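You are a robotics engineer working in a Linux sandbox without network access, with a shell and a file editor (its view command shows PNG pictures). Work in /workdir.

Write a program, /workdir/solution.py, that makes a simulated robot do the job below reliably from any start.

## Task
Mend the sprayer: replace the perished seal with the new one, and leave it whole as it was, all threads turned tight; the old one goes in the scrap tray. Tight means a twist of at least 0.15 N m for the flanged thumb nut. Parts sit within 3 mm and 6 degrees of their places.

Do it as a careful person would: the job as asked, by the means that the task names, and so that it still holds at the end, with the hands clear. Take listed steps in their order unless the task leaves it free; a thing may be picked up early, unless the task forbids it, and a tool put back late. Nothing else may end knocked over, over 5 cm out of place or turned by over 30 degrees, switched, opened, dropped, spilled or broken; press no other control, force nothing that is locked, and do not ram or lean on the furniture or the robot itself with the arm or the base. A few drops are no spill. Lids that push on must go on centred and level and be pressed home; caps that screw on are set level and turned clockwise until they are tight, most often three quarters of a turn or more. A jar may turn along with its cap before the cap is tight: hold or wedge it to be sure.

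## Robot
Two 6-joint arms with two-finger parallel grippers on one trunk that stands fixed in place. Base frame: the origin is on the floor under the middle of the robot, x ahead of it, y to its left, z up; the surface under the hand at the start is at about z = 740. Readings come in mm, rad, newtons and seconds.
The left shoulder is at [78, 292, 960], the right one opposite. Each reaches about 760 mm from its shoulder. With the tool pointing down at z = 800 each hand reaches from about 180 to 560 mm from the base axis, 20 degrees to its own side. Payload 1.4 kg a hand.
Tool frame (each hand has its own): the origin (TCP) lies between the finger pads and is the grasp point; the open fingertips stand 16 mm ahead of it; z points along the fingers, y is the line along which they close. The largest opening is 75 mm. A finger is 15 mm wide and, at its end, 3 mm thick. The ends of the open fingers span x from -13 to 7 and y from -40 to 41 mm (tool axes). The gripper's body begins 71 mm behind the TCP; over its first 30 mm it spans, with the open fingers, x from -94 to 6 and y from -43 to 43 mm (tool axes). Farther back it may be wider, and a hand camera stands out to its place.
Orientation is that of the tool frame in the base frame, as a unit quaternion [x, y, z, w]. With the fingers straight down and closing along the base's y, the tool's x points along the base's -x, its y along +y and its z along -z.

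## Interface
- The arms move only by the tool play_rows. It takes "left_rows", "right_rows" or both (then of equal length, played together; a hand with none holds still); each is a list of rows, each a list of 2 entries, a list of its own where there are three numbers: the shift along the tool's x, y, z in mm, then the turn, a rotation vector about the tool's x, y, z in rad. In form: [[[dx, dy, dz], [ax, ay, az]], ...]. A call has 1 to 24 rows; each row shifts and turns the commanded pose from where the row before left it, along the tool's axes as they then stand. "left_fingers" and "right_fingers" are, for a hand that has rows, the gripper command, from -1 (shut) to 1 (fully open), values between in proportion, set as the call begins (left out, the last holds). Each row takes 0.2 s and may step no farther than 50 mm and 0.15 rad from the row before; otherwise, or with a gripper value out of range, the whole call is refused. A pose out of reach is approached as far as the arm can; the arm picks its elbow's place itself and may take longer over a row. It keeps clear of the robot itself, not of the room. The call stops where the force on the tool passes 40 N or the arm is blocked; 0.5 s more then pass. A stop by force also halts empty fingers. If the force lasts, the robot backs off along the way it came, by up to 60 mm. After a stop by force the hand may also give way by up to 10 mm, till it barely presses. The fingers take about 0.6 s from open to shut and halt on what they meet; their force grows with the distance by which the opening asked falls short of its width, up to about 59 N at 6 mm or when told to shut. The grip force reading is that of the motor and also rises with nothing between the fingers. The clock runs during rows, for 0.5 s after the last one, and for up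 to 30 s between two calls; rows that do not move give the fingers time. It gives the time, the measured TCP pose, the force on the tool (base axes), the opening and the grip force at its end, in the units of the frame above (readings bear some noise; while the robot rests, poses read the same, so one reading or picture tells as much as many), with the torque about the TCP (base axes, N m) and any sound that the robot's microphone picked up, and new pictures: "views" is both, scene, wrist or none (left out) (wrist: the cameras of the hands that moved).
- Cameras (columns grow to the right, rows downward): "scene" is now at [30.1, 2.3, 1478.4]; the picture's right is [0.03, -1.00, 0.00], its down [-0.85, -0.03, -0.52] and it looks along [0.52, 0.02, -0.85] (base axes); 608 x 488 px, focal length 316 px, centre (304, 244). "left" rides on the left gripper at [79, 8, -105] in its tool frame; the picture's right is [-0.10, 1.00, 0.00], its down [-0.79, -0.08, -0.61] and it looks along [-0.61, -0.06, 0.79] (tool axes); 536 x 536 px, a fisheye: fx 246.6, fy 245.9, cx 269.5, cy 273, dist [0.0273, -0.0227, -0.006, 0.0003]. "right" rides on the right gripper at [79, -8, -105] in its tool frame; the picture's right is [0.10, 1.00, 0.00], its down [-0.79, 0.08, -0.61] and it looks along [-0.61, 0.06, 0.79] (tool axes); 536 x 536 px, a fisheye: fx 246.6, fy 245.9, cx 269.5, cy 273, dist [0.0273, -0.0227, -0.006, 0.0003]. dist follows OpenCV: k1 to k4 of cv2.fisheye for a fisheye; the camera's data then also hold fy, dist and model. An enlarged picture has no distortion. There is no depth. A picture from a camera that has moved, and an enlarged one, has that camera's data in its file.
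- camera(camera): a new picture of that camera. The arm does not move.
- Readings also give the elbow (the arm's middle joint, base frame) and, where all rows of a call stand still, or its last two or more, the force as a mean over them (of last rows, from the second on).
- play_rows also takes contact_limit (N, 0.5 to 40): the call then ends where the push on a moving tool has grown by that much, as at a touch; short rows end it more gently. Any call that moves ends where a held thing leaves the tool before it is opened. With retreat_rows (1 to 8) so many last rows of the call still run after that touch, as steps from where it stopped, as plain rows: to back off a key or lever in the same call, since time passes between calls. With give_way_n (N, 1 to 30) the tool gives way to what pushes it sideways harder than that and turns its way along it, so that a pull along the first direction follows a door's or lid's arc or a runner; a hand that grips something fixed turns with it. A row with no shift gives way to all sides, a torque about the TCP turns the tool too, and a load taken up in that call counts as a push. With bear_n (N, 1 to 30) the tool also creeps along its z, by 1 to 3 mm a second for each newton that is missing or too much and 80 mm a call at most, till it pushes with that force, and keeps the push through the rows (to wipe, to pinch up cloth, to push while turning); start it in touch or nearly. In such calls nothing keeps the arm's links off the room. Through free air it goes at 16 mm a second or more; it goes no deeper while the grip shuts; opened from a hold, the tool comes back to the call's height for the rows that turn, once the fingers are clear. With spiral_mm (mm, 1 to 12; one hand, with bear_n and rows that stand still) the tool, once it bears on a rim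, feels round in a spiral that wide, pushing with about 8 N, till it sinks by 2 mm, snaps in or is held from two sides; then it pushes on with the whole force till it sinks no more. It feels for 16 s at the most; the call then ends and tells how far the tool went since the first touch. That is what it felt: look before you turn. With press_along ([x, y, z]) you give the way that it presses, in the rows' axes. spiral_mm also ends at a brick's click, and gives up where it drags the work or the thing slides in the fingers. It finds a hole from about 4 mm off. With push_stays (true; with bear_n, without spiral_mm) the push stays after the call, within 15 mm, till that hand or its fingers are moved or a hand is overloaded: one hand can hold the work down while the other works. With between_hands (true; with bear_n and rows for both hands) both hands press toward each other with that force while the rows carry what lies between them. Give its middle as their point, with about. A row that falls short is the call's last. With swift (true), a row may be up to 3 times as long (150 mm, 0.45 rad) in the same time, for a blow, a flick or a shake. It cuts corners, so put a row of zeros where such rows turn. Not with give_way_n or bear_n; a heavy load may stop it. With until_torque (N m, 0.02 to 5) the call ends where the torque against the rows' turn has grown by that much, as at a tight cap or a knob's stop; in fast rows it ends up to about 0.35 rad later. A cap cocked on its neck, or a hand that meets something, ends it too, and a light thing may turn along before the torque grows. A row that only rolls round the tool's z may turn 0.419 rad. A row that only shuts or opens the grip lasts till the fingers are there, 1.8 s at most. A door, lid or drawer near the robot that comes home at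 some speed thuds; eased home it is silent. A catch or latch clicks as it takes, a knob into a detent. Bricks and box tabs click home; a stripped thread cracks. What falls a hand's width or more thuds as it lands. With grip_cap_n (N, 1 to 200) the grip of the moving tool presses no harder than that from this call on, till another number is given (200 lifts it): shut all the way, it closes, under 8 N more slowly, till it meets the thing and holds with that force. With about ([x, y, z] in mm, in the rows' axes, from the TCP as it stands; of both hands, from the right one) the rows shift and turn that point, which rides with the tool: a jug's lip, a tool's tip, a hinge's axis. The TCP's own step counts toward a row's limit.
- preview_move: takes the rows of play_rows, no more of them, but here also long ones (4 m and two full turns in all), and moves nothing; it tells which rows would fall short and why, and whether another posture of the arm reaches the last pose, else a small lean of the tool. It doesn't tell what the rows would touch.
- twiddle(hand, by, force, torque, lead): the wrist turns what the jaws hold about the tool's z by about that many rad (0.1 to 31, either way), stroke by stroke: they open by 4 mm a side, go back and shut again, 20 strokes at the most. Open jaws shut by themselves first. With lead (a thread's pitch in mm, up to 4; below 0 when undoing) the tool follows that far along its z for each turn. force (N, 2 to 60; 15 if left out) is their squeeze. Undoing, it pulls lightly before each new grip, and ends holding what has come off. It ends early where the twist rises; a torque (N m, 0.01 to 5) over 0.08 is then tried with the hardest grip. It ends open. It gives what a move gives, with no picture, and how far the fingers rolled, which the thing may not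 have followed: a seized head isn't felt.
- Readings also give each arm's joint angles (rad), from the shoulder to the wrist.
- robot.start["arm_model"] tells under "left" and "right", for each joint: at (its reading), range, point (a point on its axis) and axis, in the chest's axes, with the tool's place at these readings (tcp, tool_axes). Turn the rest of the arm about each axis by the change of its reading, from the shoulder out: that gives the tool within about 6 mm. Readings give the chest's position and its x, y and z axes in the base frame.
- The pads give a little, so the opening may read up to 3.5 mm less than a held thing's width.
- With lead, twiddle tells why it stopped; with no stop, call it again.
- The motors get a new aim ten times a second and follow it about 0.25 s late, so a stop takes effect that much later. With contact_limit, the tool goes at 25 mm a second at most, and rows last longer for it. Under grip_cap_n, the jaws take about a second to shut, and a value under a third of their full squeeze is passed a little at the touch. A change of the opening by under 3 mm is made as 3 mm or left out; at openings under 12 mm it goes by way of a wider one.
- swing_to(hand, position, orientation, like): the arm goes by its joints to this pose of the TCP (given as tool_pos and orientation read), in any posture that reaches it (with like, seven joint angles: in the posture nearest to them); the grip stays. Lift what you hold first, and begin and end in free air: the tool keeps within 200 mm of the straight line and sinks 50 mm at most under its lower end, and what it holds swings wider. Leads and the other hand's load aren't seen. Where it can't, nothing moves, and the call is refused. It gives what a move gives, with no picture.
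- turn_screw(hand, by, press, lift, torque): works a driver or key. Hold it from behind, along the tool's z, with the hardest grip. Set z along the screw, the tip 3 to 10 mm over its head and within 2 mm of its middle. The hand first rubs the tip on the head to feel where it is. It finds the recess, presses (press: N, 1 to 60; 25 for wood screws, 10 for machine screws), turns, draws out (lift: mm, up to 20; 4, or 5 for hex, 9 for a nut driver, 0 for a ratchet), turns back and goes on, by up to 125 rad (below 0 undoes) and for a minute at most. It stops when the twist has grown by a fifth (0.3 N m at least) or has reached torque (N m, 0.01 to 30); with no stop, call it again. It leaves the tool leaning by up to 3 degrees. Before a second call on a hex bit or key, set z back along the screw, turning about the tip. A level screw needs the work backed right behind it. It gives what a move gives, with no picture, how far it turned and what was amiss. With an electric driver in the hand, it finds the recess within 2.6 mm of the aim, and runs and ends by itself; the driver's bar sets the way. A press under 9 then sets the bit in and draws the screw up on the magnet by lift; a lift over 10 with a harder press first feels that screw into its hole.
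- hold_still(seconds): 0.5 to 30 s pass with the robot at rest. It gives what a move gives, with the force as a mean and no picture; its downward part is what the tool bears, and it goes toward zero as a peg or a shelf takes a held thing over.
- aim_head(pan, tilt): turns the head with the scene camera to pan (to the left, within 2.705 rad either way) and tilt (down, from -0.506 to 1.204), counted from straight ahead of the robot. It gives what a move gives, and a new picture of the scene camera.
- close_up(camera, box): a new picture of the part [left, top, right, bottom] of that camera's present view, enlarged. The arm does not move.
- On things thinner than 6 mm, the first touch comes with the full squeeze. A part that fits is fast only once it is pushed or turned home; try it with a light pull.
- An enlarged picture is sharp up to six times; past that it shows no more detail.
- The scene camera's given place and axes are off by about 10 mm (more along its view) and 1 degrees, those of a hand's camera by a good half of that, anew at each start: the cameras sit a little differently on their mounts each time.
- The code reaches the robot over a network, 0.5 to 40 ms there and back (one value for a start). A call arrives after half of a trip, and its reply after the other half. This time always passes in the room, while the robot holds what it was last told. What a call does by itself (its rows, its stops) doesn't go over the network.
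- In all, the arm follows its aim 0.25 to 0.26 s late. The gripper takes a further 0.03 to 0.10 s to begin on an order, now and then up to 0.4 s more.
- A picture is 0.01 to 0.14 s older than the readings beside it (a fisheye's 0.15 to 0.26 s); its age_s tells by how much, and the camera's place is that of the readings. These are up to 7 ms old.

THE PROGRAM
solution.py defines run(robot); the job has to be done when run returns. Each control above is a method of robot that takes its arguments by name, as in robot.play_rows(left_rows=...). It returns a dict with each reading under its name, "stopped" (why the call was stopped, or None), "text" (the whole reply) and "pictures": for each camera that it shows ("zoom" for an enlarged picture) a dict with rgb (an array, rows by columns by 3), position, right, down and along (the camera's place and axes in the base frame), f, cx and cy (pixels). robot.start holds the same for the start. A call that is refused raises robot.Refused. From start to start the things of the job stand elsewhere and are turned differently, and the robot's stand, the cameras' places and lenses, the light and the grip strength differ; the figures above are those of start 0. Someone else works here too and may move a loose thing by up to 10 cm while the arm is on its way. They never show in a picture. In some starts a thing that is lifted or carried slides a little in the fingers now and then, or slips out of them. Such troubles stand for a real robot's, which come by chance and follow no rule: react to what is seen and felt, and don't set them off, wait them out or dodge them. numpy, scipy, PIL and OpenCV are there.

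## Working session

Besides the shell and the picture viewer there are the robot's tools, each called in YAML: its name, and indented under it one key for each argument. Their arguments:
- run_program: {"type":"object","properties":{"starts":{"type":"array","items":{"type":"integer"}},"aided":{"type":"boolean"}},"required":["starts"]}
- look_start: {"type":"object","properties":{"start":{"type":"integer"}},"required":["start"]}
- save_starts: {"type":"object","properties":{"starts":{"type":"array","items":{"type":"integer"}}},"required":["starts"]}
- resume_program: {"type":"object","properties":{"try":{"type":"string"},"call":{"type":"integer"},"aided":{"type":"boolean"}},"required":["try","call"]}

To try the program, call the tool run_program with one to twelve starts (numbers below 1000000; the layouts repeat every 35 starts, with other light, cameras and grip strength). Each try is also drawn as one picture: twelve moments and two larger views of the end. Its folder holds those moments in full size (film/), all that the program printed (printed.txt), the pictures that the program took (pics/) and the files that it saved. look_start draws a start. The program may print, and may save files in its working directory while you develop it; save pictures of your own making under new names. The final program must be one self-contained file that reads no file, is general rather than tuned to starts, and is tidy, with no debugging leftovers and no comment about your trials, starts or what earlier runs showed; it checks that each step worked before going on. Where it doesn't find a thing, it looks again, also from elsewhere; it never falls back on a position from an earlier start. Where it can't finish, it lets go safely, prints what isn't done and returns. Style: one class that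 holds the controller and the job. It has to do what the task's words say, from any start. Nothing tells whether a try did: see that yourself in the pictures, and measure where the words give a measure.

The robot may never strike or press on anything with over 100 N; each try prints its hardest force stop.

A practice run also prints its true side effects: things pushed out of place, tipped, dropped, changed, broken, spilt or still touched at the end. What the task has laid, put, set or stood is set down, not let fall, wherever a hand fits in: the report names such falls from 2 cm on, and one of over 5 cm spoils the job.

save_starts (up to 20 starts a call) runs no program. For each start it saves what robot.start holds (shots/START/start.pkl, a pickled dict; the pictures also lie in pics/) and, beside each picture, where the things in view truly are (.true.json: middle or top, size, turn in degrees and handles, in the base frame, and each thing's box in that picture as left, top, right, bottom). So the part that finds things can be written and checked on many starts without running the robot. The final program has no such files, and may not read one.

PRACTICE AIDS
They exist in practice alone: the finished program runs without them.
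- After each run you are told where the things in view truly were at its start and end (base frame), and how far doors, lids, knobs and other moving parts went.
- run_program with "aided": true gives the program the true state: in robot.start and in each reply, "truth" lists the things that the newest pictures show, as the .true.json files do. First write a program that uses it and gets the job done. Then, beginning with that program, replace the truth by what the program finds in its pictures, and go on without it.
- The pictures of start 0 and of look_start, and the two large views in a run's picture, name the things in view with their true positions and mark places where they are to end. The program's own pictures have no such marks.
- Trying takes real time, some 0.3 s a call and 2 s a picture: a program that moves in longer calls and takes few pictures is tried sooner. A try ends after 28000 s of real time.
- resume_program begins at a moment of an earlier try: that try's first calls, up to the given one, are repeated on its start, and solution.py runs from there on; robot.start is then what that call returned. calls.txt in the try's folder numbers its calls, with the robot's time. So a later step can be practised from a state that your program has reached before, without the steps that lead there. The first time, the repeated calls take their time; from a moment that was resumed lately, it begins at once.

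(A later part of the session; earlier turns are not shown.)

```bash
cd /workdir && cat src/b_core.py
```

```text
class Unfinished(Exception):
    """A step could not be done."""


class Dropped(Exception):
    """The held part has left the fingers."""


class SprayerJob:
    """The controller of both arms, their cameras and the job."""

    def __init__(self, robot):
        self.robot = robot
        self.now = robot.start
        chest = self.pose(np.array(self.now["chest axes"]).T, self.now["chest position"])
        self.arm = {hand: self.arm_model(self.now["arm_model"][hand], chest) for hand in HANDS}
        self.base = {hand: self.pose(at=(0, 0, -TABLE_Z)) for hand in HANDS}
        self.offsets = {hand: np.zeros(6) for hand in HANDS}
        self.mount = {hand: np.eye(4) for hand in HANDS}
        self.trim = {hand: np.eye(4) for hand in HANDS}
        self.sightings = {hand: [] for hand in HANDS}
        self.aim = {hand: self.joints(hand) for hand in HANDS}
        play = np.array([4, 10, 10, 7, 5, 5]) * 1e-3
        self.play = {hand: np.array([-play, play]) for hand in HANDS}
        self.room = np.eye(4)
        self.stack = ["old seal", *ABOVE_SEAL]
        self.lying = {}
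        self.held = {hand: None for hand in HANDS}
        self.hand, self.lean, self.facing, self.stroke = "left", 0.0, 0.0, (0.0, 0.0)
        self.active = None

    # ------------------------------------------------------------------ geometry

    @staticmethod
    def pose(turn=None, at=(0, 0, 0)):
        """A pose from a rotation (matrix or rotation vector) and a position."""
        pose = np.eye(4)
        if turn is not None:
            turn = np.asarray(turn, float)
            pose[:3, :3] = turn if turn.ndim == 2 else cv2.Rodrigues(turn)[0]
        pose[:3, 3] = at
        return pose

    @staticmethod
    def inverse(pose):
        return np.linalg.inv(pose)

    @staticmethod
    def apply(pose, points):
        return np.asarray(points, float) @ pose[:3, :3].T + pose[:3, 3]

    @staticmethod
    def unit(vectors):
        return vectors / np.maximum(np.linalg.norm(vectors, axis=-1, keepdims=True), 1e-9)

    @staticmethod
    def gap(goal, pose):
        """The shift and the turn that lead from pose to goal, as six numbers."""
        turn = Rotation.from_matrix(goal[:3, :3] @ pose[:3, :3].T).as_rotvec()
        return np.r_[goal[:3, 3] - pose[:3, 3], turn]

    def nudged(self, pose, shift=(0, 0, 0), turn=(0, 0, 0), about=None):
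        """The pose turned about a point (its own origin by default) and shifted."""
        about = pose[:3, 3] if about is None else np.asarray(about, float)
        return self.pose(turn, about + shift) @ self.pose(at=-about) @ pose

    def stance(self, at, heading, lean):
        """A tool pose with the fingers down and leaning toward the heading, away from the camera."""
        turn = Rotation.from_euler("ZY", [heading, -lean]).as_matrix()
        return self.pose(turn @ np.diag([-1.0, 1.0, -1.0]), at)

    # ------------------------------------------------------------------ kinematics

    def arm_model(self, model, chest):
        left, _, right = np.linalg.svd(np.array(model["tool_axes"]).T)
        return dict(
            at=np.array(model["at"])[JOINTS],
            range=np.array(model["range"])[JOINTS],
            points=self.apply(chest, np.array(model["point"])[JOINTS]),
            axes=self.unit(np.array(model["axis"])[JOINTS] @ chest[:3, :3].T),
            tool=chest @ self.pose(left @ right, model["tcp"]))

    def forward(self, hand, angles):
        """The tool's pose in the robot's frame and its Jacobian."""
        arm, pose, axes, points = self.arm[hand], np.eye(4), [], []
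        for axis, point, angle in zip(arm["axes"], arm["points"], angles - arm["at"]):
            axes.append(pose[:3, :3] @ axis)
            points.append(self.apply(pose, point))
            joint = self.pose(axis * angle)
            joint[:3, 3] = point - joint[:3, :3] @ point
            pose = pose @ joint
        pose = pose @ arm["tool"]
        return pose, np.hstack([np.cross(axes, pose[:3, 3] - points), axes]).T

    def solve(self, hand, goal, angles):
        """Joint readings that bring the tool to a bench pose, and by how much they miss it."""
        goal = self.inverse(self.base[hand]) @ self.inverse(self.trim[hand]) @ goal
        low, high = self.arm[hand]["range"].T
        low = np.maximum(low + 0.04, [-9, -9, 0.4, -9, -9, -9])
        weight = np.array([1, 1, 1, 200, 200, 200])
        for _ in range(40):
            pose, jacobian = self.forward(hand, angles + self.offsets[hand])
            miss = self.gap(goal, pose) * weight
            if np.linalg.norm(miss) < 0.02:
                break
            jacobian = jacobian * weight[:, None]
            step = np.linalg.solve(jacobian.T @ jacobian + 9 * np.eye(6), jacobian.T @ miss)
            angles = np.clip(angles + step * min(1, 0.3 / np.abs(step).max()), low, high - 0.04)
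        return angles, np.linalg.norm(miss)

    def read_pose(self, hand):
        turn = Rotation.from_quat(self.now[hand + "_orientation"]).as_matrix()
        return self.pose(turn, self.now[hand + "_tool_pos"])

    def joints(self, hand):
        """The joint readings, sharpened with the finer reading of the tool's pose."""
        angles = np.array(self.now[hand + "_joint angles"])[JOINTS]
        pose, jacobian = self.forward(hand, angles)
        noise = np.diag([0.1] * 3 + [1e-3] * 3) ** 2 / 8e-4 ** 2
        miss = self.gap(self.read_pose(hand), pose)
        return angles + jacobian.T @ np.linalg.solve(jacobian @ jacobian.T + noise, miss)

    def tool(self, hand):
        """Where the tool truly is in the bench frame, as far as is known."""
        return self.trim[hand] @ self.base[hand] @ self.forward(hand, self.joints(hand) + self.offsets[hand])[0]

    def heading(self, hand, at):
        """The direction from the shoulder to a point."""
        away = np.asarray(at) - self.apply(self.base[hand], self.arm[hand]["points"][0])
        return np.arctan2(away[1], away[0])

    def reaches(self, hand, goal):
        angles, miss = self.solve(hand, goal, self.arm[hand]["at"])
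        return miss < 0.5 and angles[2] > 0.65

    def learn(self, hand, seen):
        """Take in a tool pose seen by the camera: refit the joints' offsets and the robot's stand."""
        self.sightings[hand].append((self.joints(hand), seen))
        kept = []
        for angles, pose in reversed(self.sightings[hand]):
            if all(np.abs(angles - other).max() > 0.08 for other, _ in kept):
                kept.append((angles, pose))
        self.sightings[hand] = kept[::-1]

        def base(x):
            return self.pose(x[9] * UP, x[6:9]) @ self.room

        def misses(x):
            rows = [x / np.array([0.03, 0.03, 0.03, 0.05, 0.05, 0.05, 15, 15, 2, 0.04])]
            for angles, pose in kept:
                miss = self.gap(pose, base(x) @ self.forward(hand, angles + x[:6])[0])
                rows.append(miss / np.array([0.8] * 3 + [0.006] * 3))
            return np.concatenate(rows)

        x = least_squares(misses, np.zeros(10), x_scale=[0.01] * 6 + [4] * 3 + [0.01], max_nfev=6).x
        self.offsets[hand], self.base[hand], self.trim[hand] = x[:6], base(x), np.eye(4)
        self.trim[hand] = self.pose(at=seen[:3, 3] - self.tool(hand)[:3, 3])

    # ------------------------------------------------------------------ motion

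    def call(self, name, **arguments):
        reply = getattr(self.robot, name)(**arguments)
        if "left_tool_pos" in reply:
            self.now = reply
        return reply

    def play_rows(self, hand, rows, **options):
        for first in range(0, len(rows), 24):
            reply = self.call("play_rows", **{hand + "_rows": rows[first:first + 24]}, **options)
            short = "out of reach" in reply["text"]
            if short or reply["stopped"]:
                self.aim[hand] = self.joints(hand) + short * self.play[hand].mean(0)
            if self.held[hand] and reply[hand + "_grip_width"] < PARTS[self.held[hand][0]]["least"] - 6:
                raise Dropped
            if short or reply["stopped"]:
                return False
        return True

    def row(self, pose, way):
        """A shift and a turn as a row, which counts along the tool's axes."""
        return (np.reshape(way, (2, 3)) @ pose[:3, :3]).tolist()

    def follow(self, hand, path, free=True, **options):
        """Lead the tool through bench poses, one a row, pulling each joint across its play."""
        angles = anchor = self.joints(hand)
        play, last, rows = self.play[hand], self.forward(hand, self.aim[hand])[0], []
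        for goal in path:
            angles, miss = self.solve(hand, goal, angles)
            if miss > 15:
                raise Unfinished(f"a place is out of the {hand} arm's reach")
            anchor = np.clip(anchor, angles - 0.004, angles + 0.004)
            way = (angles - anchor) / 0.004
            shares = np.array([1 - way, 1 + way]) / 2
            self.aim[hand] = angles + (shares * play).sum(0)
            whole = self.gap(self.forward(hand, self.aim[hand])[0], last)
            parts = int(np.ceil(max(np.linalg.norm(whole[:3]) / 48, np.linalg.norm(whole[3:]) / 0.145, 1)))
            for _ in range(parts):
                rows.append(self.row(last, whole / parts))
                last = self.nudged(last, whole[:3] / parts, whole[3:] / parts)
        if not self.play_rows(hand, rows, **options):
            return False
        if free:
            play += 0.4 * shares * np.clip(angles - self.joints(hand), -0.02, 0.02)
            np.clip(play, -0.05, 0.05, out=play)
        return True

    def clear_of_body(self, hand, *goals):
        """Whether the arm keeps off the robot's own body on a way through these poses."""
        poses = [self.aim[hand]] + [self.solve(hand, goal, self.arm[hand]["at"])[0] for goal in goals]
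        poses = [self.forward(hand, angles)[0] for angles in poses]
        rows = [self.row(last, self.gap(pose, last)) for last, pose in zip(poses, poses[1:])]
        return "robot's body" not in self.call("preview_move", **{hand + "_rows": rows})["text"]

    def bearing(self, hand, tool):
        """The direction that a tool pose faces, within half a turn of the arm's own."""
        own = self.heading(hand, tool[:3, 3])
        return own + (np.arctan2(-tool[0, 1], tool[1, 1]) - own + np.pi) % (2 * np.pi) - np.pi

    def line_of_poses(self, hand, start, goal, speed):
        """Poses from start to goal at up to speed mm a row, easing in and out."""
        spin = (self.bearing(hand, goal) - self.bearing(hand, start)) * UP
        way = self.gap(self.nudged(goal, turn=-spin), start)
        length = max(np.linalg.norm(way[:3]), np.linalg.norm(way[3:] + spin) * 230)
        count = int(np.ceil(1.5 * length / speed + min(2, length / 4)))
        shares = (1 - np.cos(np.pi * np.arange(1, count + 1) / count)) / 2
        return [self.nudged(self.nudged(start, s * way[:3], s * way[3:]), turn=s * spin) for s in shares]

    def move(self, hand, *goals, speed=35.0, free=True):
        """Go in straight lines through poses; a grip that merely slackens is no reason to stop."""
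        for _ in range(3):
            path = [self.tool(hand)]
            for goal in goals:
                path += self.line_of_poses(hand, path[-1], goal, speed)
            if self.follow(hand, path[1:], free):
                return True
            if "left the tool" not in (self.now["stopped"] or ""):
                break
            self.play_rows(hand, [STILL] * 2)
        return False

    def settle(self, hand, goal, within=0.6, speed=20.0, tries=8):
        """Go to a pose in free air and creep up on it until the readings agree."""
        play = self.play[hand].copy()
        for _ in range(tries):
            miss = self.gap(goal, self.tool(hand))
            if np.linalg.norm(miss[:3]) < within and np.linalg.norm(miss[3:]) < 0.015 * max(1, within):
                return True
            if not self.move(hand, goal, speed=speed):
                break
        if np.linalg.norm(self.gap(goal, self.tool(hand))[:3]) < within + 2:
            return True
        self.play[hand] = play
        return False

    def fingers(self, hand, opening, force=None):
        """Set the opening, or shut with a force; gives the opening that results."""
        options = {hand + "_fingers": float(np.clip(opening / 37.5 - 1, -1, 1))}
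        if force:
            options["grip_cap_n"] = force
        for _ in range(2):
            if self.play_rows(hand, [STILL] * (4 if force else 2), **options):
                break
        return self.now[hand + "_grip_width"]

    # ------------------------------------------------------------------ pictures

    def view(self, picture, hand=None):
        """A picture with its camera's pose in the bench frame."""
        left, _, right = np.linalg.svd(np.array([picture[k] for k in ("right", "down", "along")]).T)
        camera = self.pose(left @ right, picture["position"])
        solids = []
        if hand:
            on_tool = self.mount[hand] @ self.inverse(self.read_pose(hand)) @ camera
            camera = self.tool(hand) @ on_tool
            solids.append((self.inverse(on_tool), (), self.hand_boxes(self.now[hand + "_grip_width"])))
        else:
            camera = self.room @ camera
        image = cv2.GaussianBlur(picture["rgb"].astype(np.float32), (0, 0), 0.8)
        return dict(pose=camera, eye=camera[:3, 3], image=image, dist=picture.get("dist"), solids=solids,
                    f=np.array([picture["f"], picture.get("fy", picture["f"])]),
                    centre=np.array([picture["cx"], picture["cy"]]))

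    def look(self, camera):
        picture = self.call("camera", camera=camera)["pictures"][camera]
        return self.view(picture, camera if camera in HANDS else None)

    def zoom(self, camera, whole, at, radius):
        """An enlarged picture of a ball round a point, which the whole view shows."""
        height, width = whole["image"].shape[:2]
        half = np.clip(whole["f"][0] * radius / np.linalg.norm(at - whole["eye"]), 40, 130)
        half = half * np.array([width / height, 1])
        middle = np.clip(self.project(whole, at), half, np.array([width, height]) - half)
        box = [int(v) for v in (*(middle - half), *(middle + half))]
        picture = self.call("close_up", camera=camera, box=box)["pictures"]["zoom"]
        return self.view(picture, camera if camera in HANDS else None)

    @staticmethod
    def project(view, points):
        local = (points - view["eye"]) @ view["pose"][:3, :3]
        if view["dist"] is None:
            return view["centre"] + view["f"] * local[..., :2] / np.maximum(local[..., 2:], 1e-3)
        radius = np.maximum(np.linalg.norm(local[..., :2], axis=-1, keepdims=True), 1e-9)
        angle = np.arctan2(radius, local[..., 2:])
        bent = angle * np.polyval([*view["dist"][::-1], 1], angle * angle)
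        return view["centre"] + view["f"] * local[..., :2] * bent / radius

    @staticmethod
    def sample(image, pixels):
< truncated lines 310-332 >
...dle[best] + after[best], -1e-6)
        found = merit[best] > 0
        return found * (steps[best[1]] + 0.25 * (before[best] - after[best]) / bend), found * middle[best]

    def match(self, view, shape, pose, reach):
        """Pair the shape's visible edge points with the picture's edges within reach mm."""
        points, tangents = shape(self.apply(self.inverse(pose), view["eye"]))
        points, tangents = self.apply(pose, points), tangents @ pose[:3, :3].T
        pixels = self.project(view, points)
        keep = self.shows(view, pixels)
        for place, tubes, boxes in view["solids"]:
            local = self.inverse(view["pose"] @ place)
            keep &= ~self.hidden(self.apply(local, points), self.apply(local, view["eye"]), tubes, boxes)
        if keep.sum() < 3:
            return None
        points, pixels = points[keep], pixels[keep]
        along = self.unit(self.project(view, points + 0.2 * tangents[keep]) - pixels)
        normals = along[:, ::-1] * [-1, 1]
        reach = max(1.5, reach * view["f"][0] / np.linalg.norm(points.mean(0) - view["eye"]))
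        offsets, strength = self.edge_offsets(view, pixels, normals, reach)
        slopes = np.stack([((self.project(view, points + 0.1 * axis) - pixels) * normals).sum(1) * 10
                           for axis in np.eye(3)], 1)
        return points, slopes, offsets, np.clip((strength - 1.5) / 5, 0, 1), np.full(len(points), reach / 3)

    def fit(self, views, shape, pose, reaches, middle=(0, 0, 0), doubt=(30, 30, 30, 0.2, 0.2, 0.2), prior=None):
        """Refine a shape's pose on the edges; gives the pose and the share of edge points that agree."""
        prior = pose if prior is None else prior
        stiffness, centre = np.diag(1 / np.square(doubt, dtype=float)), self.pose(at=middle)
        for reach in reaches:
            pairs = [pair for pair in (self.match(view, shape, pose, reach) for view in views) if pair]
            if not pairs:
                return pose, 0.0
            points, slopes, offsets, trust, spread = map(np.concatenate, zip(*pairs))
            pivot = self.apply(pose, middle)
            jacobian = np.hstack([slopes, np.cross(points - pivot, slopes)])
            pull, step = stiffness @ self.gap(prior @ centre, pose @ centre), np.zeros(6)
            for _ in range(6):
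                weight = trust / (1 + ((offsets - jacobian @ step) / spread) ** 2) ** 2 / (2 * spread) ** 2
                step = np.linalg.solve(stiffness + jacobian.T @ (jacobian * weight[:, None]),
                                       pull + jacobian.T @ (weight * offsets))
            pose = self.nudged(pose, step[:3], step[3:], pivot)
        return pose, float(np.mean((np.abs(offsets - jacobian @ step) < 2 * spread) * (trust > 0.2)))

    @staticmethod
    def edge_field(view, blur):
        """The direction of the edges at each pixel (as a doubled angle), whatever their contrast."""
        image = np.sqrt(view["image"] + 10)
        gx, gy = cv2.Sobel(image, cv2.CV_32F, 1, 0) / 8, cv2.Sobel(image, cv2.CV_32F, 0, 1) / 8
        xx, xy, yy = (gx * gx).mean(2), (gx * gy).mean(2), (gy * gy).mean(2)
        return cv2.GaussianBlur(np.dstack([xx - yy, 2 * xy]) / (xx + yy + 0.04)[..., None], (0, 0), blur)

    def agreement(self, view, field, points, tangents):
        """For each row of edge points, how well the picture's edges run along them."""
        pixels = self.project(view, points)
        u, v = np.moveaxis(self.unit(self.project(view, points + 0.5 * tangents) - pixels), -1, 0)
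        edges = self.sample(field, pixels)
        return ((edges[..., 0] * (v * v - u * u) - edges[..., 1] * 2 * u * v) * self.shows(view, pixels)).mean(1)

    def sweep(self, view, shape, poses, middle, span, step, keep=4):
        """Swing each pose about the camera by up to span rad; gives the poses that suit the edges best."""
        field, eye, found = self.edge_field(view, max(1.0, 0.6 * step * view["f"][0])), view["eye"], []
        grid = np.arange(-span, span + 1e-9, step)
        for pose in poses:
            points, tangents = shape(self.apply(self.inverse(pose), eye))
            sight = self.unit(self.apply(pose, middle) - eye)
            across = self.unit(np.cross(sight, view["pose"][:3, 1]))
            turns = (grid[:, None, None] * across + grid[:, None] * np.cross(sight, across)).reshape(-1, 3)
            swings = Rotation.from_rotvec(turns).as_matrix().transpose(0, 2, 1)
            merit = self.agreement(view, field, (self.apply(pose, points) - eye) @ swings + eye,
                                   tangents @ pose[:3, :3].T @ swings)
            found.append((merit.max(), self.nudged(pose, turn=turns[merit.argmax()], about=eye)))
        return [pose for _, pose in sorted(found, key=lambda item: -item[0])[:keep]]

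    # ------------------------------------------------------------------ shapes

    @staticmethod
    def circle(radius, z, centre=(0, 0)):
        angles = np.linspace(0, 2 * np.pi, int(12 + 2.5 * radius), endpoint=False)
        cos, sin = np.cos(angles), np.sin(angles)
        return (np.stack([centre[0] + radius * cos, centre[1] + radius * sin, z + 0 * cos], 1),
                np.stack([-sin, cos, 0 * cos], 1))

    def line(self, start, end, spacing):
        start, way = np.asarray(start, float), np.subtract(end, start)
        count = max(1, int(np.linalg.norm(way) / spacing))
        return start + ((np.arange(count) + 0.5) / count)[:, None] * way, np.tile(self.unit(way), (count, 1))

    def rod(self, start, end, radius, eye, spacing):
        """The two outlines of a cylinder."""
        axis = self.unit(np.subtract(end, start))
        toward = eye - start - axis * (axis @ (eye - start))
        cos = min(1.0, radius / np.linalg.norm(toward))
        toward = self.unit(toward)
        sides = [radius * (cos * toward + s * np.sqrt(1 - cos * cos) * np.cross(axis, toward)) for s in (-1, 1)]
        return [self.line(start + side, end + side, spacing) for side in sides]

    def hidden(self, points, eye, tubes=(), boxes=()):
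        """Which points a tube about z (radii, heights) or a box hides from the eye."""
        steps = np.r_[np.arange(0.7, 12, 0.7), np.arange(12, 40, 1.5), np.arange(40, 170, 3.0)]
        rays = points[:, None] + steps[:, None] * self.unit(eye - points)[:, None]
        radius, z = np.hypot(rays[..., 0], rays[..., 1]), rays[..., 2]
        inside = np.zeros(radius.shape, bool)
        for inner, outer, bottom, top in tubes:
            inside |= (radius > inner + 0.4) & (radius < outer - 0.4) & (z > bottom + 0.4) & (z < top - 0.4)
        for low, high in boxes:
            inside |= ((rays > low) & (rays < high)).all(-1)
        return inside.any(1)

    def visible(self, edges, eye, tubes=(), boxes=()):
        points, tangents = (np.vstack(column) for column in zip(*edges))
        keep = ~self.hidden(points, eye, tubes, boxes)
        return points[keep], tangents[keep]

    def finger_shape(self, eye):
        """The outline of the fully open fingertips in the tool's frame."""
        edges = [self.line(np.multiply(start, (1, side, 1)), np.multiply(end, (1, side, 1)), spacing)
                 for outline, spacing in FINGER_OUTLINE for start, end in zip(outline, outline[1:])
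                 for side in (-1, 1)]
        return self.visible(edges, eye)

    @staticmethod
    def hand_boxes(opening):
        """Boxes in the tool's frame that hold the fingers and the gripper's body."""
        boxes = [((-95, -45, -150), (8, 45, -68))]
        for back, top, bottom, thick in ((-10, 8, 16.5, 4), (-24, -4, 10, 6), (-45, -24, -4, 12), (-95, -90, -24, 28)):
            inner, outer = opening / 2 + 0.5, opening / 2 + thick
            boxes += [((back, inner, top), (7.5, outer, bottom)), ((back, -outer, top), (7.5, -inner, bottom))]
        return boxes

    def part_edges(self, name, z=0.0):
        part = PARTS[name]
        return ([self.circle(radius, z + height) for radius, height in part["circles"]],
                [(inner, outer, z + bottom, z + top) for inner, outer, bottom, top in part["tubes"]])

    def part_shape(self, name, blocked=(), squash=1.0):
        """The shape of a part that stands on z = 0, squashed along y and partly hidden by further tubes."""
        if name == "tray":
            return self.tray_shape
        edges, tubes = self.part_edges(name)
        scale = np.array([1, squash, 1])
        return lambda eye: [column * scale for column in self.visible(edges, eye / scale, [*tubes, *blocked])]

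    def tray_shape(self, eye):
        edges = []
        for out in np.array([(1, 0, 0), (0, 1, 0), (-1, 0, 0), (0, -1, 0)], float):
            along = 48 * np.cross(UP, out)
            middle = 60 * out + UP if eye @ out > 85 else 65 * out + 29.5 * UP
            edges.append(self.line(middle - along, middle + along, 4.0))
        return self.visible(edges, eye)

    def stand_shape(self, eye):
        """The shape of the stand with the parts that are on it now."""
        edges, tubes = [self.circle(2.96, STEM_TOP), self.circle(4.45, 125.3)], list(VALVE_TUBES)
        edges += self.rod(84 * UP, 124 * UP, 4.45, eye, 1.5) + self.rod(126 * UP, 137.5 * UP, 3.95, eye, 1.0)
        if not self.stack:
            edges.append(self.circle(25, 82))
        for axis, (half, other) in enumerate((PLATE, PLATE[::-1])):
            for side in (-1, 1):
                out, along = side * np.eye(3)[axis], (other - 5) * np.eye(3)[1 - axis]
                middle = out * (half - 0.2) + UP * (4.2 if eye @ out > half else 11.7)
                edges.append(self.line(middle - along, middle + along, 5.0))
        edges += [self.circle(5.15, 15.4, (x, y)) for x in (-42.25, 42.25) for y in (-72.25, 72.25)]
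        for name in self.stack:
            more, solid = self.part_edges(name, PARTS[name]["seat"])
            edges, tubes = edges + more, tubes + solid
        handle = self.rod(np.array([0, -65, 39.8]), np.array([0, -122, 30.6]), 12.7, eye, 5.0)
        block = ((-22, -25, 0), (22, 25, 45))
        pieces = (self.visible(edges, eye, tubes, [block, ((-12, -127, 20), (12, -14, 55))]),
                  self.visible(handle, eye, tubes, [block]))
        return tuple(np.vstack(column) for column in zip(*pieces))

    # ------------------------------------------------------------------ finding the stand

    def top_view(self, view, x, y, z):
        """The picture as seen from straight above, on the grid x by y at height z, and what of it is shown."""
        points = np.stack([*np.meshgrid(x, y, indexing="ij"), np.full((len(x), len(y)), float(z))], -1)
        pixels = self.project(view, points)
        return self.sample(view["image"], pixels), self.shows(view, pixels)

    def find_stand(self):
        """Find the stand with the head's camera and make it the origin of the bench frame."""
        self.room = self.base["left"]
        whole = self.look("scene")
        x, y = np.arange(150, 800, 4.0), np.arange(-500, 500, 4.0)
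        light = np.log(self.top_view(whole, x, y, 10)[0].mean(2) + 15)
        u, v = np.meshgrid(*[np.arange(-132, 133, 4.0)] * 2, indexing="ij")
        spots = []
        for yaw in np.arange(0, np.pi, np.pi / 18):
            a, b = u * np.cos(yaw) + v * np.sin(yaw), v * np.cos(yaw) - u * np.sin(yaw)
            within = np.abs(a) < PLATE[0], np.abs(b) < PLATE[1]
            zones = [within[0] & within[1]]
            zones += [within[1] & (np.abs(s * a - PLATE[0] - 14) < 8) for s in (-1, 1)]
            zones += [within[0] & (np.abs(s * b - PLATE[1] - 14) < 8) for s in (-1, 1)]
            means = [cv2.filter2D(light, -1, zone / zone.sum()) for zone in zones]
            merit = np.min(means[1:], 0) + np.mean(means[1:], 0) - 2 * means[0]
            i, j = np.unravel_index(merit.argmax(), merit.shape)
            spots.append((merit[i, j], np.array([x[i], y[j], 0]), yaw))
        _, at, yaw = max(spots, key=lambda spot: spot[0])
        near, middle = self.zoom("scene", whole, at + 50 * UP, 170), 50 * UP
        guesses = [self.pose((yaw + half + turn) * UP, at) for half in (0, np.pi) for turn in (-0.2, -0.1, 0, 0.1, 0.2)]
        stand, share = max((self.fit([near], self.stand_shape, guess, (6, 4, 3, 2, 1.5), middle,
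                                     (30, 30, 10, 0.02, 0.02, 0.2))
                            for guess in self.sweep(near, self.stand_shape, guesses, middle, 0.04, 0.004)),
                           key=lambda fit: fit[1])
        if share < 0.55:
            return False
        sight = self.apply(stand, middle) - near["eye"]
        foot = near["eye"] + sight * (middle[2] - near["eye"][2]) / sight[2] - middle
        self.room = self.inverse(self.pose(np.arctan2(stand[1, 0], stand[0, 0]) * UP, foot)) @ self.room
        self.base = {hand: self.room for hand in HANDS}
        return True

    def find_fingers(self, hand):
        """See where the open fingertips are, which tells how the hand's camera sits on its mount."""
        tool, middle, whole = self.tool(hand), 10 * UP, self.look(hand)
        tips = self.apply(tool, middle)
        guesses = [self.nudged(tool, (tips - whole["eye"]) * k) for k in np.arange(-0.12, 0.13, 0.04)]
        views, doubt = [whole, self.zoom(hand, whole, tips, 56)], (30, 30, 30, 0.02, 0.02, 0.02)
        seen, share = max((self.fit(views, self.finger_shape,
                                    self.nudged(tool, self.apply(guess, middle) - tips),
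                                    (3, 2, 1, 1, 0.6, 0.4), middle, doubt)
                           for guess in self.sweep(whole, self.finger_shape, guesses, middle, 0.14, 0.008)),
                          key=lambda fit: fit[1])
        if share < 0.75:
            return False
        self.mount[hand] = self.inverse(seen) @ tool @ self.mount[hand]
        return True

    def sight_stand(self, hand, views, wide=False):
        """Fit the stand in a hand's views, and correct the arm's model and the views by it."""
        middle, guesses, reaches = 70 * UP, [np.eye(4)], (3, 2, 1.2, 0.8, 0.6)
        if wide:
            sight = middle - views[0]["eye"]
            guesses = [self.nudged(np.eye(4), sight * depth, self.unit(sight) * roll + UP * yaw, middle)
                       for depth in (-0.08, 0, 0.08) for roll in (-0.08, 0, 0.08) for yaw in (-0.08, 0, 0.08)]
            guesses = [self.fit(views[:1], self.stand_shape, guess, (6, 5, 4, 3, 2), middle)[0]
                       for guess in self.sweep(views[0], self.stand_shape, guesses, middle, 0.22, 0.016, 6)]
        stand, share = max((self.fit(views, self.stand_shape, guess, reaches, middle) for guess in guesses),
                           key=lambda fit: fit[1])
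        if share < 0.72:
            return not wide and self.sight_stand(hand, views, wide=True)
        self.learn(hand, self.inverse(stand) @ self.tool(hand))
        for view in views:
            view["pose"] = self.inverse(stand) @ view["pose"]
            view["eye"] = view["pose"][:3, 3]
        return True
```

```bash
cd /workdir && sed -n 305,336p src/b_core.py; cat src/c_1find.py src/c_2hand.py
```

```text
        bent = angle * np.polyval([*view["dist"][::-1], 1], angle * angle)
        return view["centre"] + view["f"] * local[..., :2] * bent / radius

    @staticmethod
    def sample(image, pixels):
        """The image's values at pixel positions (rows by columns by 2)."""
        pixels = (pixels - 0.5).astype(np.float32)
        return cv2.remap(image, pixels[..., 0], pixels[..., 1], cv2.INTER_LINEAR, borderMode=cv2.BORDER_REPLICATE)

    @staticmethod
    def shows(view, pixels):
        inside = ((pixels > 4) & (pixels < np.array(view["image"].shape[1::-1]) - 4)).all(-1)
        if view["dist"] is not None:
            inside &= np.linalg.norm(pixels - view["centre"], axis=-1) < 255
        return inside

    # ------------------------------------------------------------------ fitting shapes to edges

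    def edge_offsets(self, view, pixels, normals, reach):
        """How far along each normal the best edge lies, in pixels, and how strong it is."""
        steps = np.arange(-reach - 1.5, reach + 1.6, 0.5)
        values = self.sample(view["image"], pixels[:, None] + steps[:, None] * normals[:, None])
        light = (values[:, 2:] + values[:, :-2]).mean(-1) / 2
        slope = np.sqrt(((values[:, 2:] - values[:, :-2]) ** 2).mean(-1) * 140 / (light + 20))
        before, middle, after, steps = slope[:, :-2], slope[:, 1:-1], slope[:, 2:], steps[2:-2]
        merit = middle * (middle >= before) * (middle > after) * np.exp(-0.5 * (steps / (0.8 * reach)) ** 2)
        best = np.arange(len(pixels)), merit.argmax(1)
        bend = np.minimum(before[best] - 2 * middle[best] + after[best], -1e-6)
        found = merit[best] > 0
        return found * (steps[best[1]] + 0.25 * (before[best] - after[best]) / bend), found * middle[best]

    def match(self, view, shape, pose, reach):

    # ------------------------------------------------------------------ finding loose things

    def observe(self, hand, at, radius=48):
        whole = self.look(hand)
        return [whole, self.zoom(hand, whole, np.asarray(at, float), radius)]

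    def tint(self, view, points):
        """The colour along each row of points, whatever its brightness."""
        colour = np.log(self.sample(view["image"], self.project(view, points)) + 6)
        return np.median(colour[..., [0, 2]] - colour[..., [1]], axis=1)

    def off_tint(self, view, name, places, turn=np.eye(3)):
        """How far the colour at each place is from a part's own; 1 is the most that light explains."""
        part = PARTS[name]
        patch = self.circle(*part["patch"])[0][::5] @ turn.T
        tolerance = 0.2 + 0.3 * np.linalg.norm(part["tint"])
        return np.linalg.norm(self.tint(view, places[:, None] + patch) - part["tint"], axis=1) / tolerance

    def fit_part(self, view, name, guesses, doubt, span=0.04, blocked=(), squash=1.0):
        """Fit a part near one of the guesses; gives its pose, or None if it is not there."""
        shape, middle = self.part_shape(name, blocked, squash), PARTS[name]["height"] / 2 * UP
        sight = self.unit(self.apply(guesses[0], middle) - view["eye"])
        guesses = [self.nudged(guess, sight * depth) for guess in guesses for depth in (-5, 0, 5)]
        pose, share = max((self.fit([view], shape, guess, (2, 1.5, 1, 0.7, 0.5), middle, doubt)
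                           for guess in self.sweep(view, shape, guesses, middle, span, 0.005)),
                          key=lambda fit: fit[1])
        off_tint = self.off_tint(view, name, pose[None, :3, 3], pose[:3, :3] * (1, squash, 1))[0]
        return pose if share > 0.6 and off_tint < 1 else None

    def tinted_places(self, view, name, centre, span, wrong):
        """The places within span of a point that have a thing's colour, but for those known to be wrong."""
        grid = np.arange(-span, span + 1, 3.0)
        places = centre + np.stack([*np.meshgrid(grid, grid), np.zeros((len(grid),) * 2)], -1).reshape(-1, 3)
        keep = self.shows(view, self.project(view, places)) & (self.off_tint(view, name, places) < 1)
        for at in wrong:
            keep &= np.linalg.norm(places[:, :2] - at[:2], axis=1) > 15
        return places[keep]

    def spot(self, view, name, centre, span, wrong=()):
        """The pose of a thing that lies flat within span of a point, roughly, or None."""
        shape, places = self.part_shape(name), self.tinted_places(view, name, centre, span, wrong)
        if not len(places):
            return None
        field = self.edge_field(view, max(1.0, 1.8 * view["f"][0] / np.linalg.norm(centre - view["eye"])))
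        guesses = []
        for yaw in np.arange(0, np.pi / 2, 0.13) if name == "tray" else [0]:
            pose = self.pose(yaw * UP, np.median(places, 0))
            edges = shape(self.apply(self.inverse(pose), view["eye"]))
            points, tangents = (column[::1 + len(column) // 120] @ pose[:3, :3].T for column in edges)
            merit = self.agreement(view, field, places[:, None] + points, tangents)
            for _ in range(3):
                best = places[merit.argmax()]
                guesses.append((merit.max(), self.pose(yaw * UP, best)))
                merit[np.linalg.norm(places - best, axis=1) < 12] = -1
        pose, share = max((self.fit([view], shape, guess, (4, 3, 2, 1.5, 1), doubt=(30, 30, 5, 0.02, 0.02, 0.2))
                           for _, guess in sorted(guesses, key=lambda item: -item[0])[:3]), key=lambda fit: fit[1])
        return pose if share > 0.55 and self.off_tint(view, name, pose[None, :3, 3])[0] < 1 else None

    def search(self, name, near, wrong=()):
        """Look for a thing all over the bench: with the head's camera, then with those of the hands."""
        tiles = [np.array([x, y, 4.0]) for x in (-100, 60) for y in range(-400, 401, 160)]
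        tiles.sort(key=lambda tile: np.linalg.norm(tile - near))
        self.use(None)
        whole = self.look("scene")
        for tile in tiles:
            if len(self.tinted_places(whole, name, tile, 90, wrong)):
                view = self.zoom("scene", whole, tile, 100 + PARTS[name]["radius"])
                pose = self.spot(view, name, tile, 90, wrong)
                if pose is not None:
                    return pose
        for tile in tiles:
            for hand in sorted(HANDS, key=lambda hand: hand != self.hand):
                above = self.stance((min(tile[0], 0), tile[1], 190), self.heading(hand, tile), 0.1)
                if self.reaches(hand, above):
                    self.use(hand)
                    self.travel(hand, above)
                    pose = self.spot(self.look(hand), name, tile, 110, wrong)
                    if pose is not None:
                        return pose
                    break
        raise Unfinished(f"the {name} was not found")

    def bare_places(self, view):
        """Places on the table or the spares board round which the view shows nothing lying."""
        x, y = np.arange(-165, 100, 2.5), np.arange(-330, 420, 2.5)
        image, shown = self.top_view(view, x, y, 3)
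        grid = np.stack([*np.meshgrid(x, y, indexing="ij"), np.zeros(shown.shape)], -1)
        colour = cv2.GaussianBlur(np.log(image + 10), (0, 0), 0.8)
        rough = np.hypot(*np.gradient(colour, axis=(0, 1))).max(-1) > 0.035
        places = []
        for z, tint in BARE_TINTS.items():
            bare = shown & ~rough & (np.linalg.norm(colour[..., [0, 2]] - colour[..., [1]] - tint, axis=-1) < 0.3)
            room = 2.5 * cv2.distanceTransform(np.pad(bare, 1).astype(np.uint8), cv2.DIST_L2, 5)[1:-1, 1:-1]
            places += list(grid[::4, ::4][room[::4, ::4] > 38] + z * UP)
        return places

    # ------------------------------------------------------------------ keeping clear

    def obstacles(self, but=None):
        """What stands on the bench: pose, half sizes of a rectangle, a radius round it, and the top."""
        things = [(np.eye(4), (0, 0), 30, STEM_TOP + 12 * ("nut" in self.stack)), (np.eye(4), PLATE, 0, 16),
                  (self.pose(at=(0, -55, 0)), (10, 60), 15, 58)]
        for name, pose in self.lying.items():
            part, half = PARTS[name], 50 if name == "tray" else 0
            if name not in but:
                things.append((pose, (half, half), part["radius"] - half, pose[2, 3] + part["height"]))
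        return things

    def clearance(self, points, but=()):
        """How near the points come to anything on the bench."""
        least = np.inf
        for pose, half, radius, top in self.obstacles(but):
            local = self.apply(self.inverse(pose), points)[:, :2]
            beside = np.linalg.norm(np.maximum(np.abs(local) - half, 0), axis=1) - radius
            least = min(least, np.maximum(beside, points[:, 2] - top).min())
        return least

    def hull(self, hand, opening):
        """Points round the hand, its camera and what it holds, in the tool's frame."""
        shares = np.mgrid[0:1:5j, 0:1:3j, 0:1:2j].reshape(3, -1).T
        boxes = self.hand_boxes(opening) + [((0, -25, -150), (100, 25, -88))]
        points = [low + shares * np.subtract(high, low) for low, high in boxes]
        if self.held[hand]:
            name, pose = self.held[hand]
            points.append(self.apply(pose, self.circle(PARTS[name]["radius"], 0)[0][::4]))
        return np.vstack(points)

    def travel(self, hand, goal):
        """Go to a pose by way of the lowest height at which the hand clears everything."""
        hull = self.hull(hand, self.now[hand + "_grip_width"])
        for _ in range(3):
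            start = self.tool(hand)
            if np.linalg.norm(self.gap(goal, start) * (1, 1, 0, 100, 100, 100)) < 10:
                ends = []
            else:
                for height in range(65, 220, 15):
                    ends = [self.nudged(pose, max(0, height - pose[2, 3]) * UP) for pose in (start, goal)]
                    if all(self.clearance(self.apply(pose, hull)) > 14 for pose in self.line_of_poses(hand, *ends, 25)):
                        break
            if self.move(hand, *ends, goal):
                return
            self.move(hand, self.nudged(self.tool(hand), 25 * UP), speed=15)
        raise Unfinished(f"the {hand} hand's way is blocked")

    def park(self, hand):
        """Take a hand out of the way, to its own side and high above the table."""
        side = 1 if hand == "left" else -1
        self.travel(hand, self.base[hand] @ self.stance((280, side * 410, TABLE_Z + 260), 0, 0))

    def use(self, hand):
        """Give the bench to one hand, or to none."""
        if self.active not in (None, hand):
            self.park(self.active)
        self.active = hand
        if hand and not self.sightings[hand]:
            self.calibrate(hand)

    def pinch(self, at, heading, lean):
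        """The tool pose whose fingers stand round an upright axis, with their lowest corners at a point."""
        tool = self.stance((0, 0, 0), heading, lean)
        return self.nudged(tool, at + UP * (3.2 * np.cos(lean) + 3.6 * np.sin(lean)) - self.apply(tool, PINCH))

    def holding(self, hand, at, heading):
        """The tool pose that keeps the held part level, with its foot at a point."""
        pose, tool = self.held[hand][1], self.stance((0, 0, 0), heading, 0)
        axis = (tool @ pose)[:3, 2]
        tool = self.nudged(tool, turn=self.unit(np.cross(axis, UP)) * np.arccos(min(1.0, axis[2])))
        return self.nudged(tool, at - (tool @ pose)[:3, 3])

    def held_at(self, hand):
        """Where the foot of the held part is."""
        return (self.tool(hand) @ self.held[hand][1])[:3, 3]

    def best_heading(self, hand, at, pose_at, name, least=-np.inf, but=()):
        """The heading in reach at which the hand has the most room round a part, or None."""
        own, hull, options = self.heading(hand, at), self.hull(hand, PARTS[name]["grip"][1] + 17), []
        for turn in np.arange(-1.5, 1.6, 0.15):
            tool = pose_at(own + turn)
            room = self.clearance(self.apply(tool, hull), (name, *but))
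            if room > least and abs(own + turn) < 2.2:
                options.append((min(room, 16) - 2 * abs(turn), own + turn, tool))
        for _, heading, tool in sorted(options, key=lambda option: -option[0]):
            poses = self.nudged(tool, 70 * UP), self.nudged(tool, (-8, 0, -8))
            if all(self.reaches(hand, pose) for pose in poses) and self.clear_of_body(hand, *poses):
                return heading
        return None

    def grip_heading(self, hand, name, at, lean, least=-np.inf):
        return self.best_heading(
            hand, at, lambda heading: self.pinch(at + PARTS[name]["grip"][0] * UP, heading, lean), name, least)

    # ------------------------------------------------------------------ the grip

    def grip(self, hand, name):
        """Shut the fingers on a part; tells whether the opening then is the part's width."""
        _, width, force = PARTS[name]["grip"]
        return PARTS[name]["least"] < self.fingers(hand, 0, force) < width + 1.5

    def release(self, hand, name):
        self.held[hand] = None
        opening = PARTS[name]["grip"][1] + 17
        if abs(self.now[hand + "_grip_width"] - opening) > 3:
            self.fingers(hand, opening)

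    def sight_held(self, hand, views):
        """See how the held part sits in the fingers; tells whether it is seen there."""
        name, in_hand = self.held[hand]
        tool, width = self.tool(hand), PARTS[name]["grip"][1]
        squash = min(1.0, (self.now[hand + "_grip_width"] + 0.8) / width) if PARTS[name].get("soft") else 1.0
        level = tool @ self.pose((0, np.arctan2(in_hand[0, 2], in_hand[2, 2]), 0), in_hand[:3, 3])
        guesses = [self.nudged(level, turn=tool[:3, 1] * tilt, about=self.apply(tool, PINCH))
                   for tilt in (0, -0.2, 0.2)]
        pose = self.fit_part(views[1], name, guesses, (10, 10, 10, 0.1, 0.1, 0.01), 0.06, squash=squash)
        if pose is None or np.linalg.norm(pose[:3, 3] - level[:3, 3]) > 10:
            return False
        self.held[hand] = name, self.inverse(tool) @ pose
        for view in views:
            view["solids"].append((self.inverse(view["pose"]) @ pose, [
                (-1, outer + 1, bottom - 1, top + 1) for _, outer, bottom, top in PARTS[name]["tubes"]], ()))
        return True

    def lower(self, hand, goal, beyond=9):
        """Let the tool down toward a pose until it is borne, and ease off; gives its height over the pose."""
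        height = aim = self.tool(hand)[2, 3] - goal[2, 3]
        while aim > -beyond and height - aim < (3 if height < 3 else 6):
            aim -= np.clip(aim - 1, 3, 9)
            self.move(hand, self.nudged(goal, aim * UP), speed=8, free=False)
            height = self.tool(hand)[2, 3] - goal[2, 3]
        self.move(hand, self.nudged(goal, (height + 1) * UP), speed=8, free=False)
        return height
```

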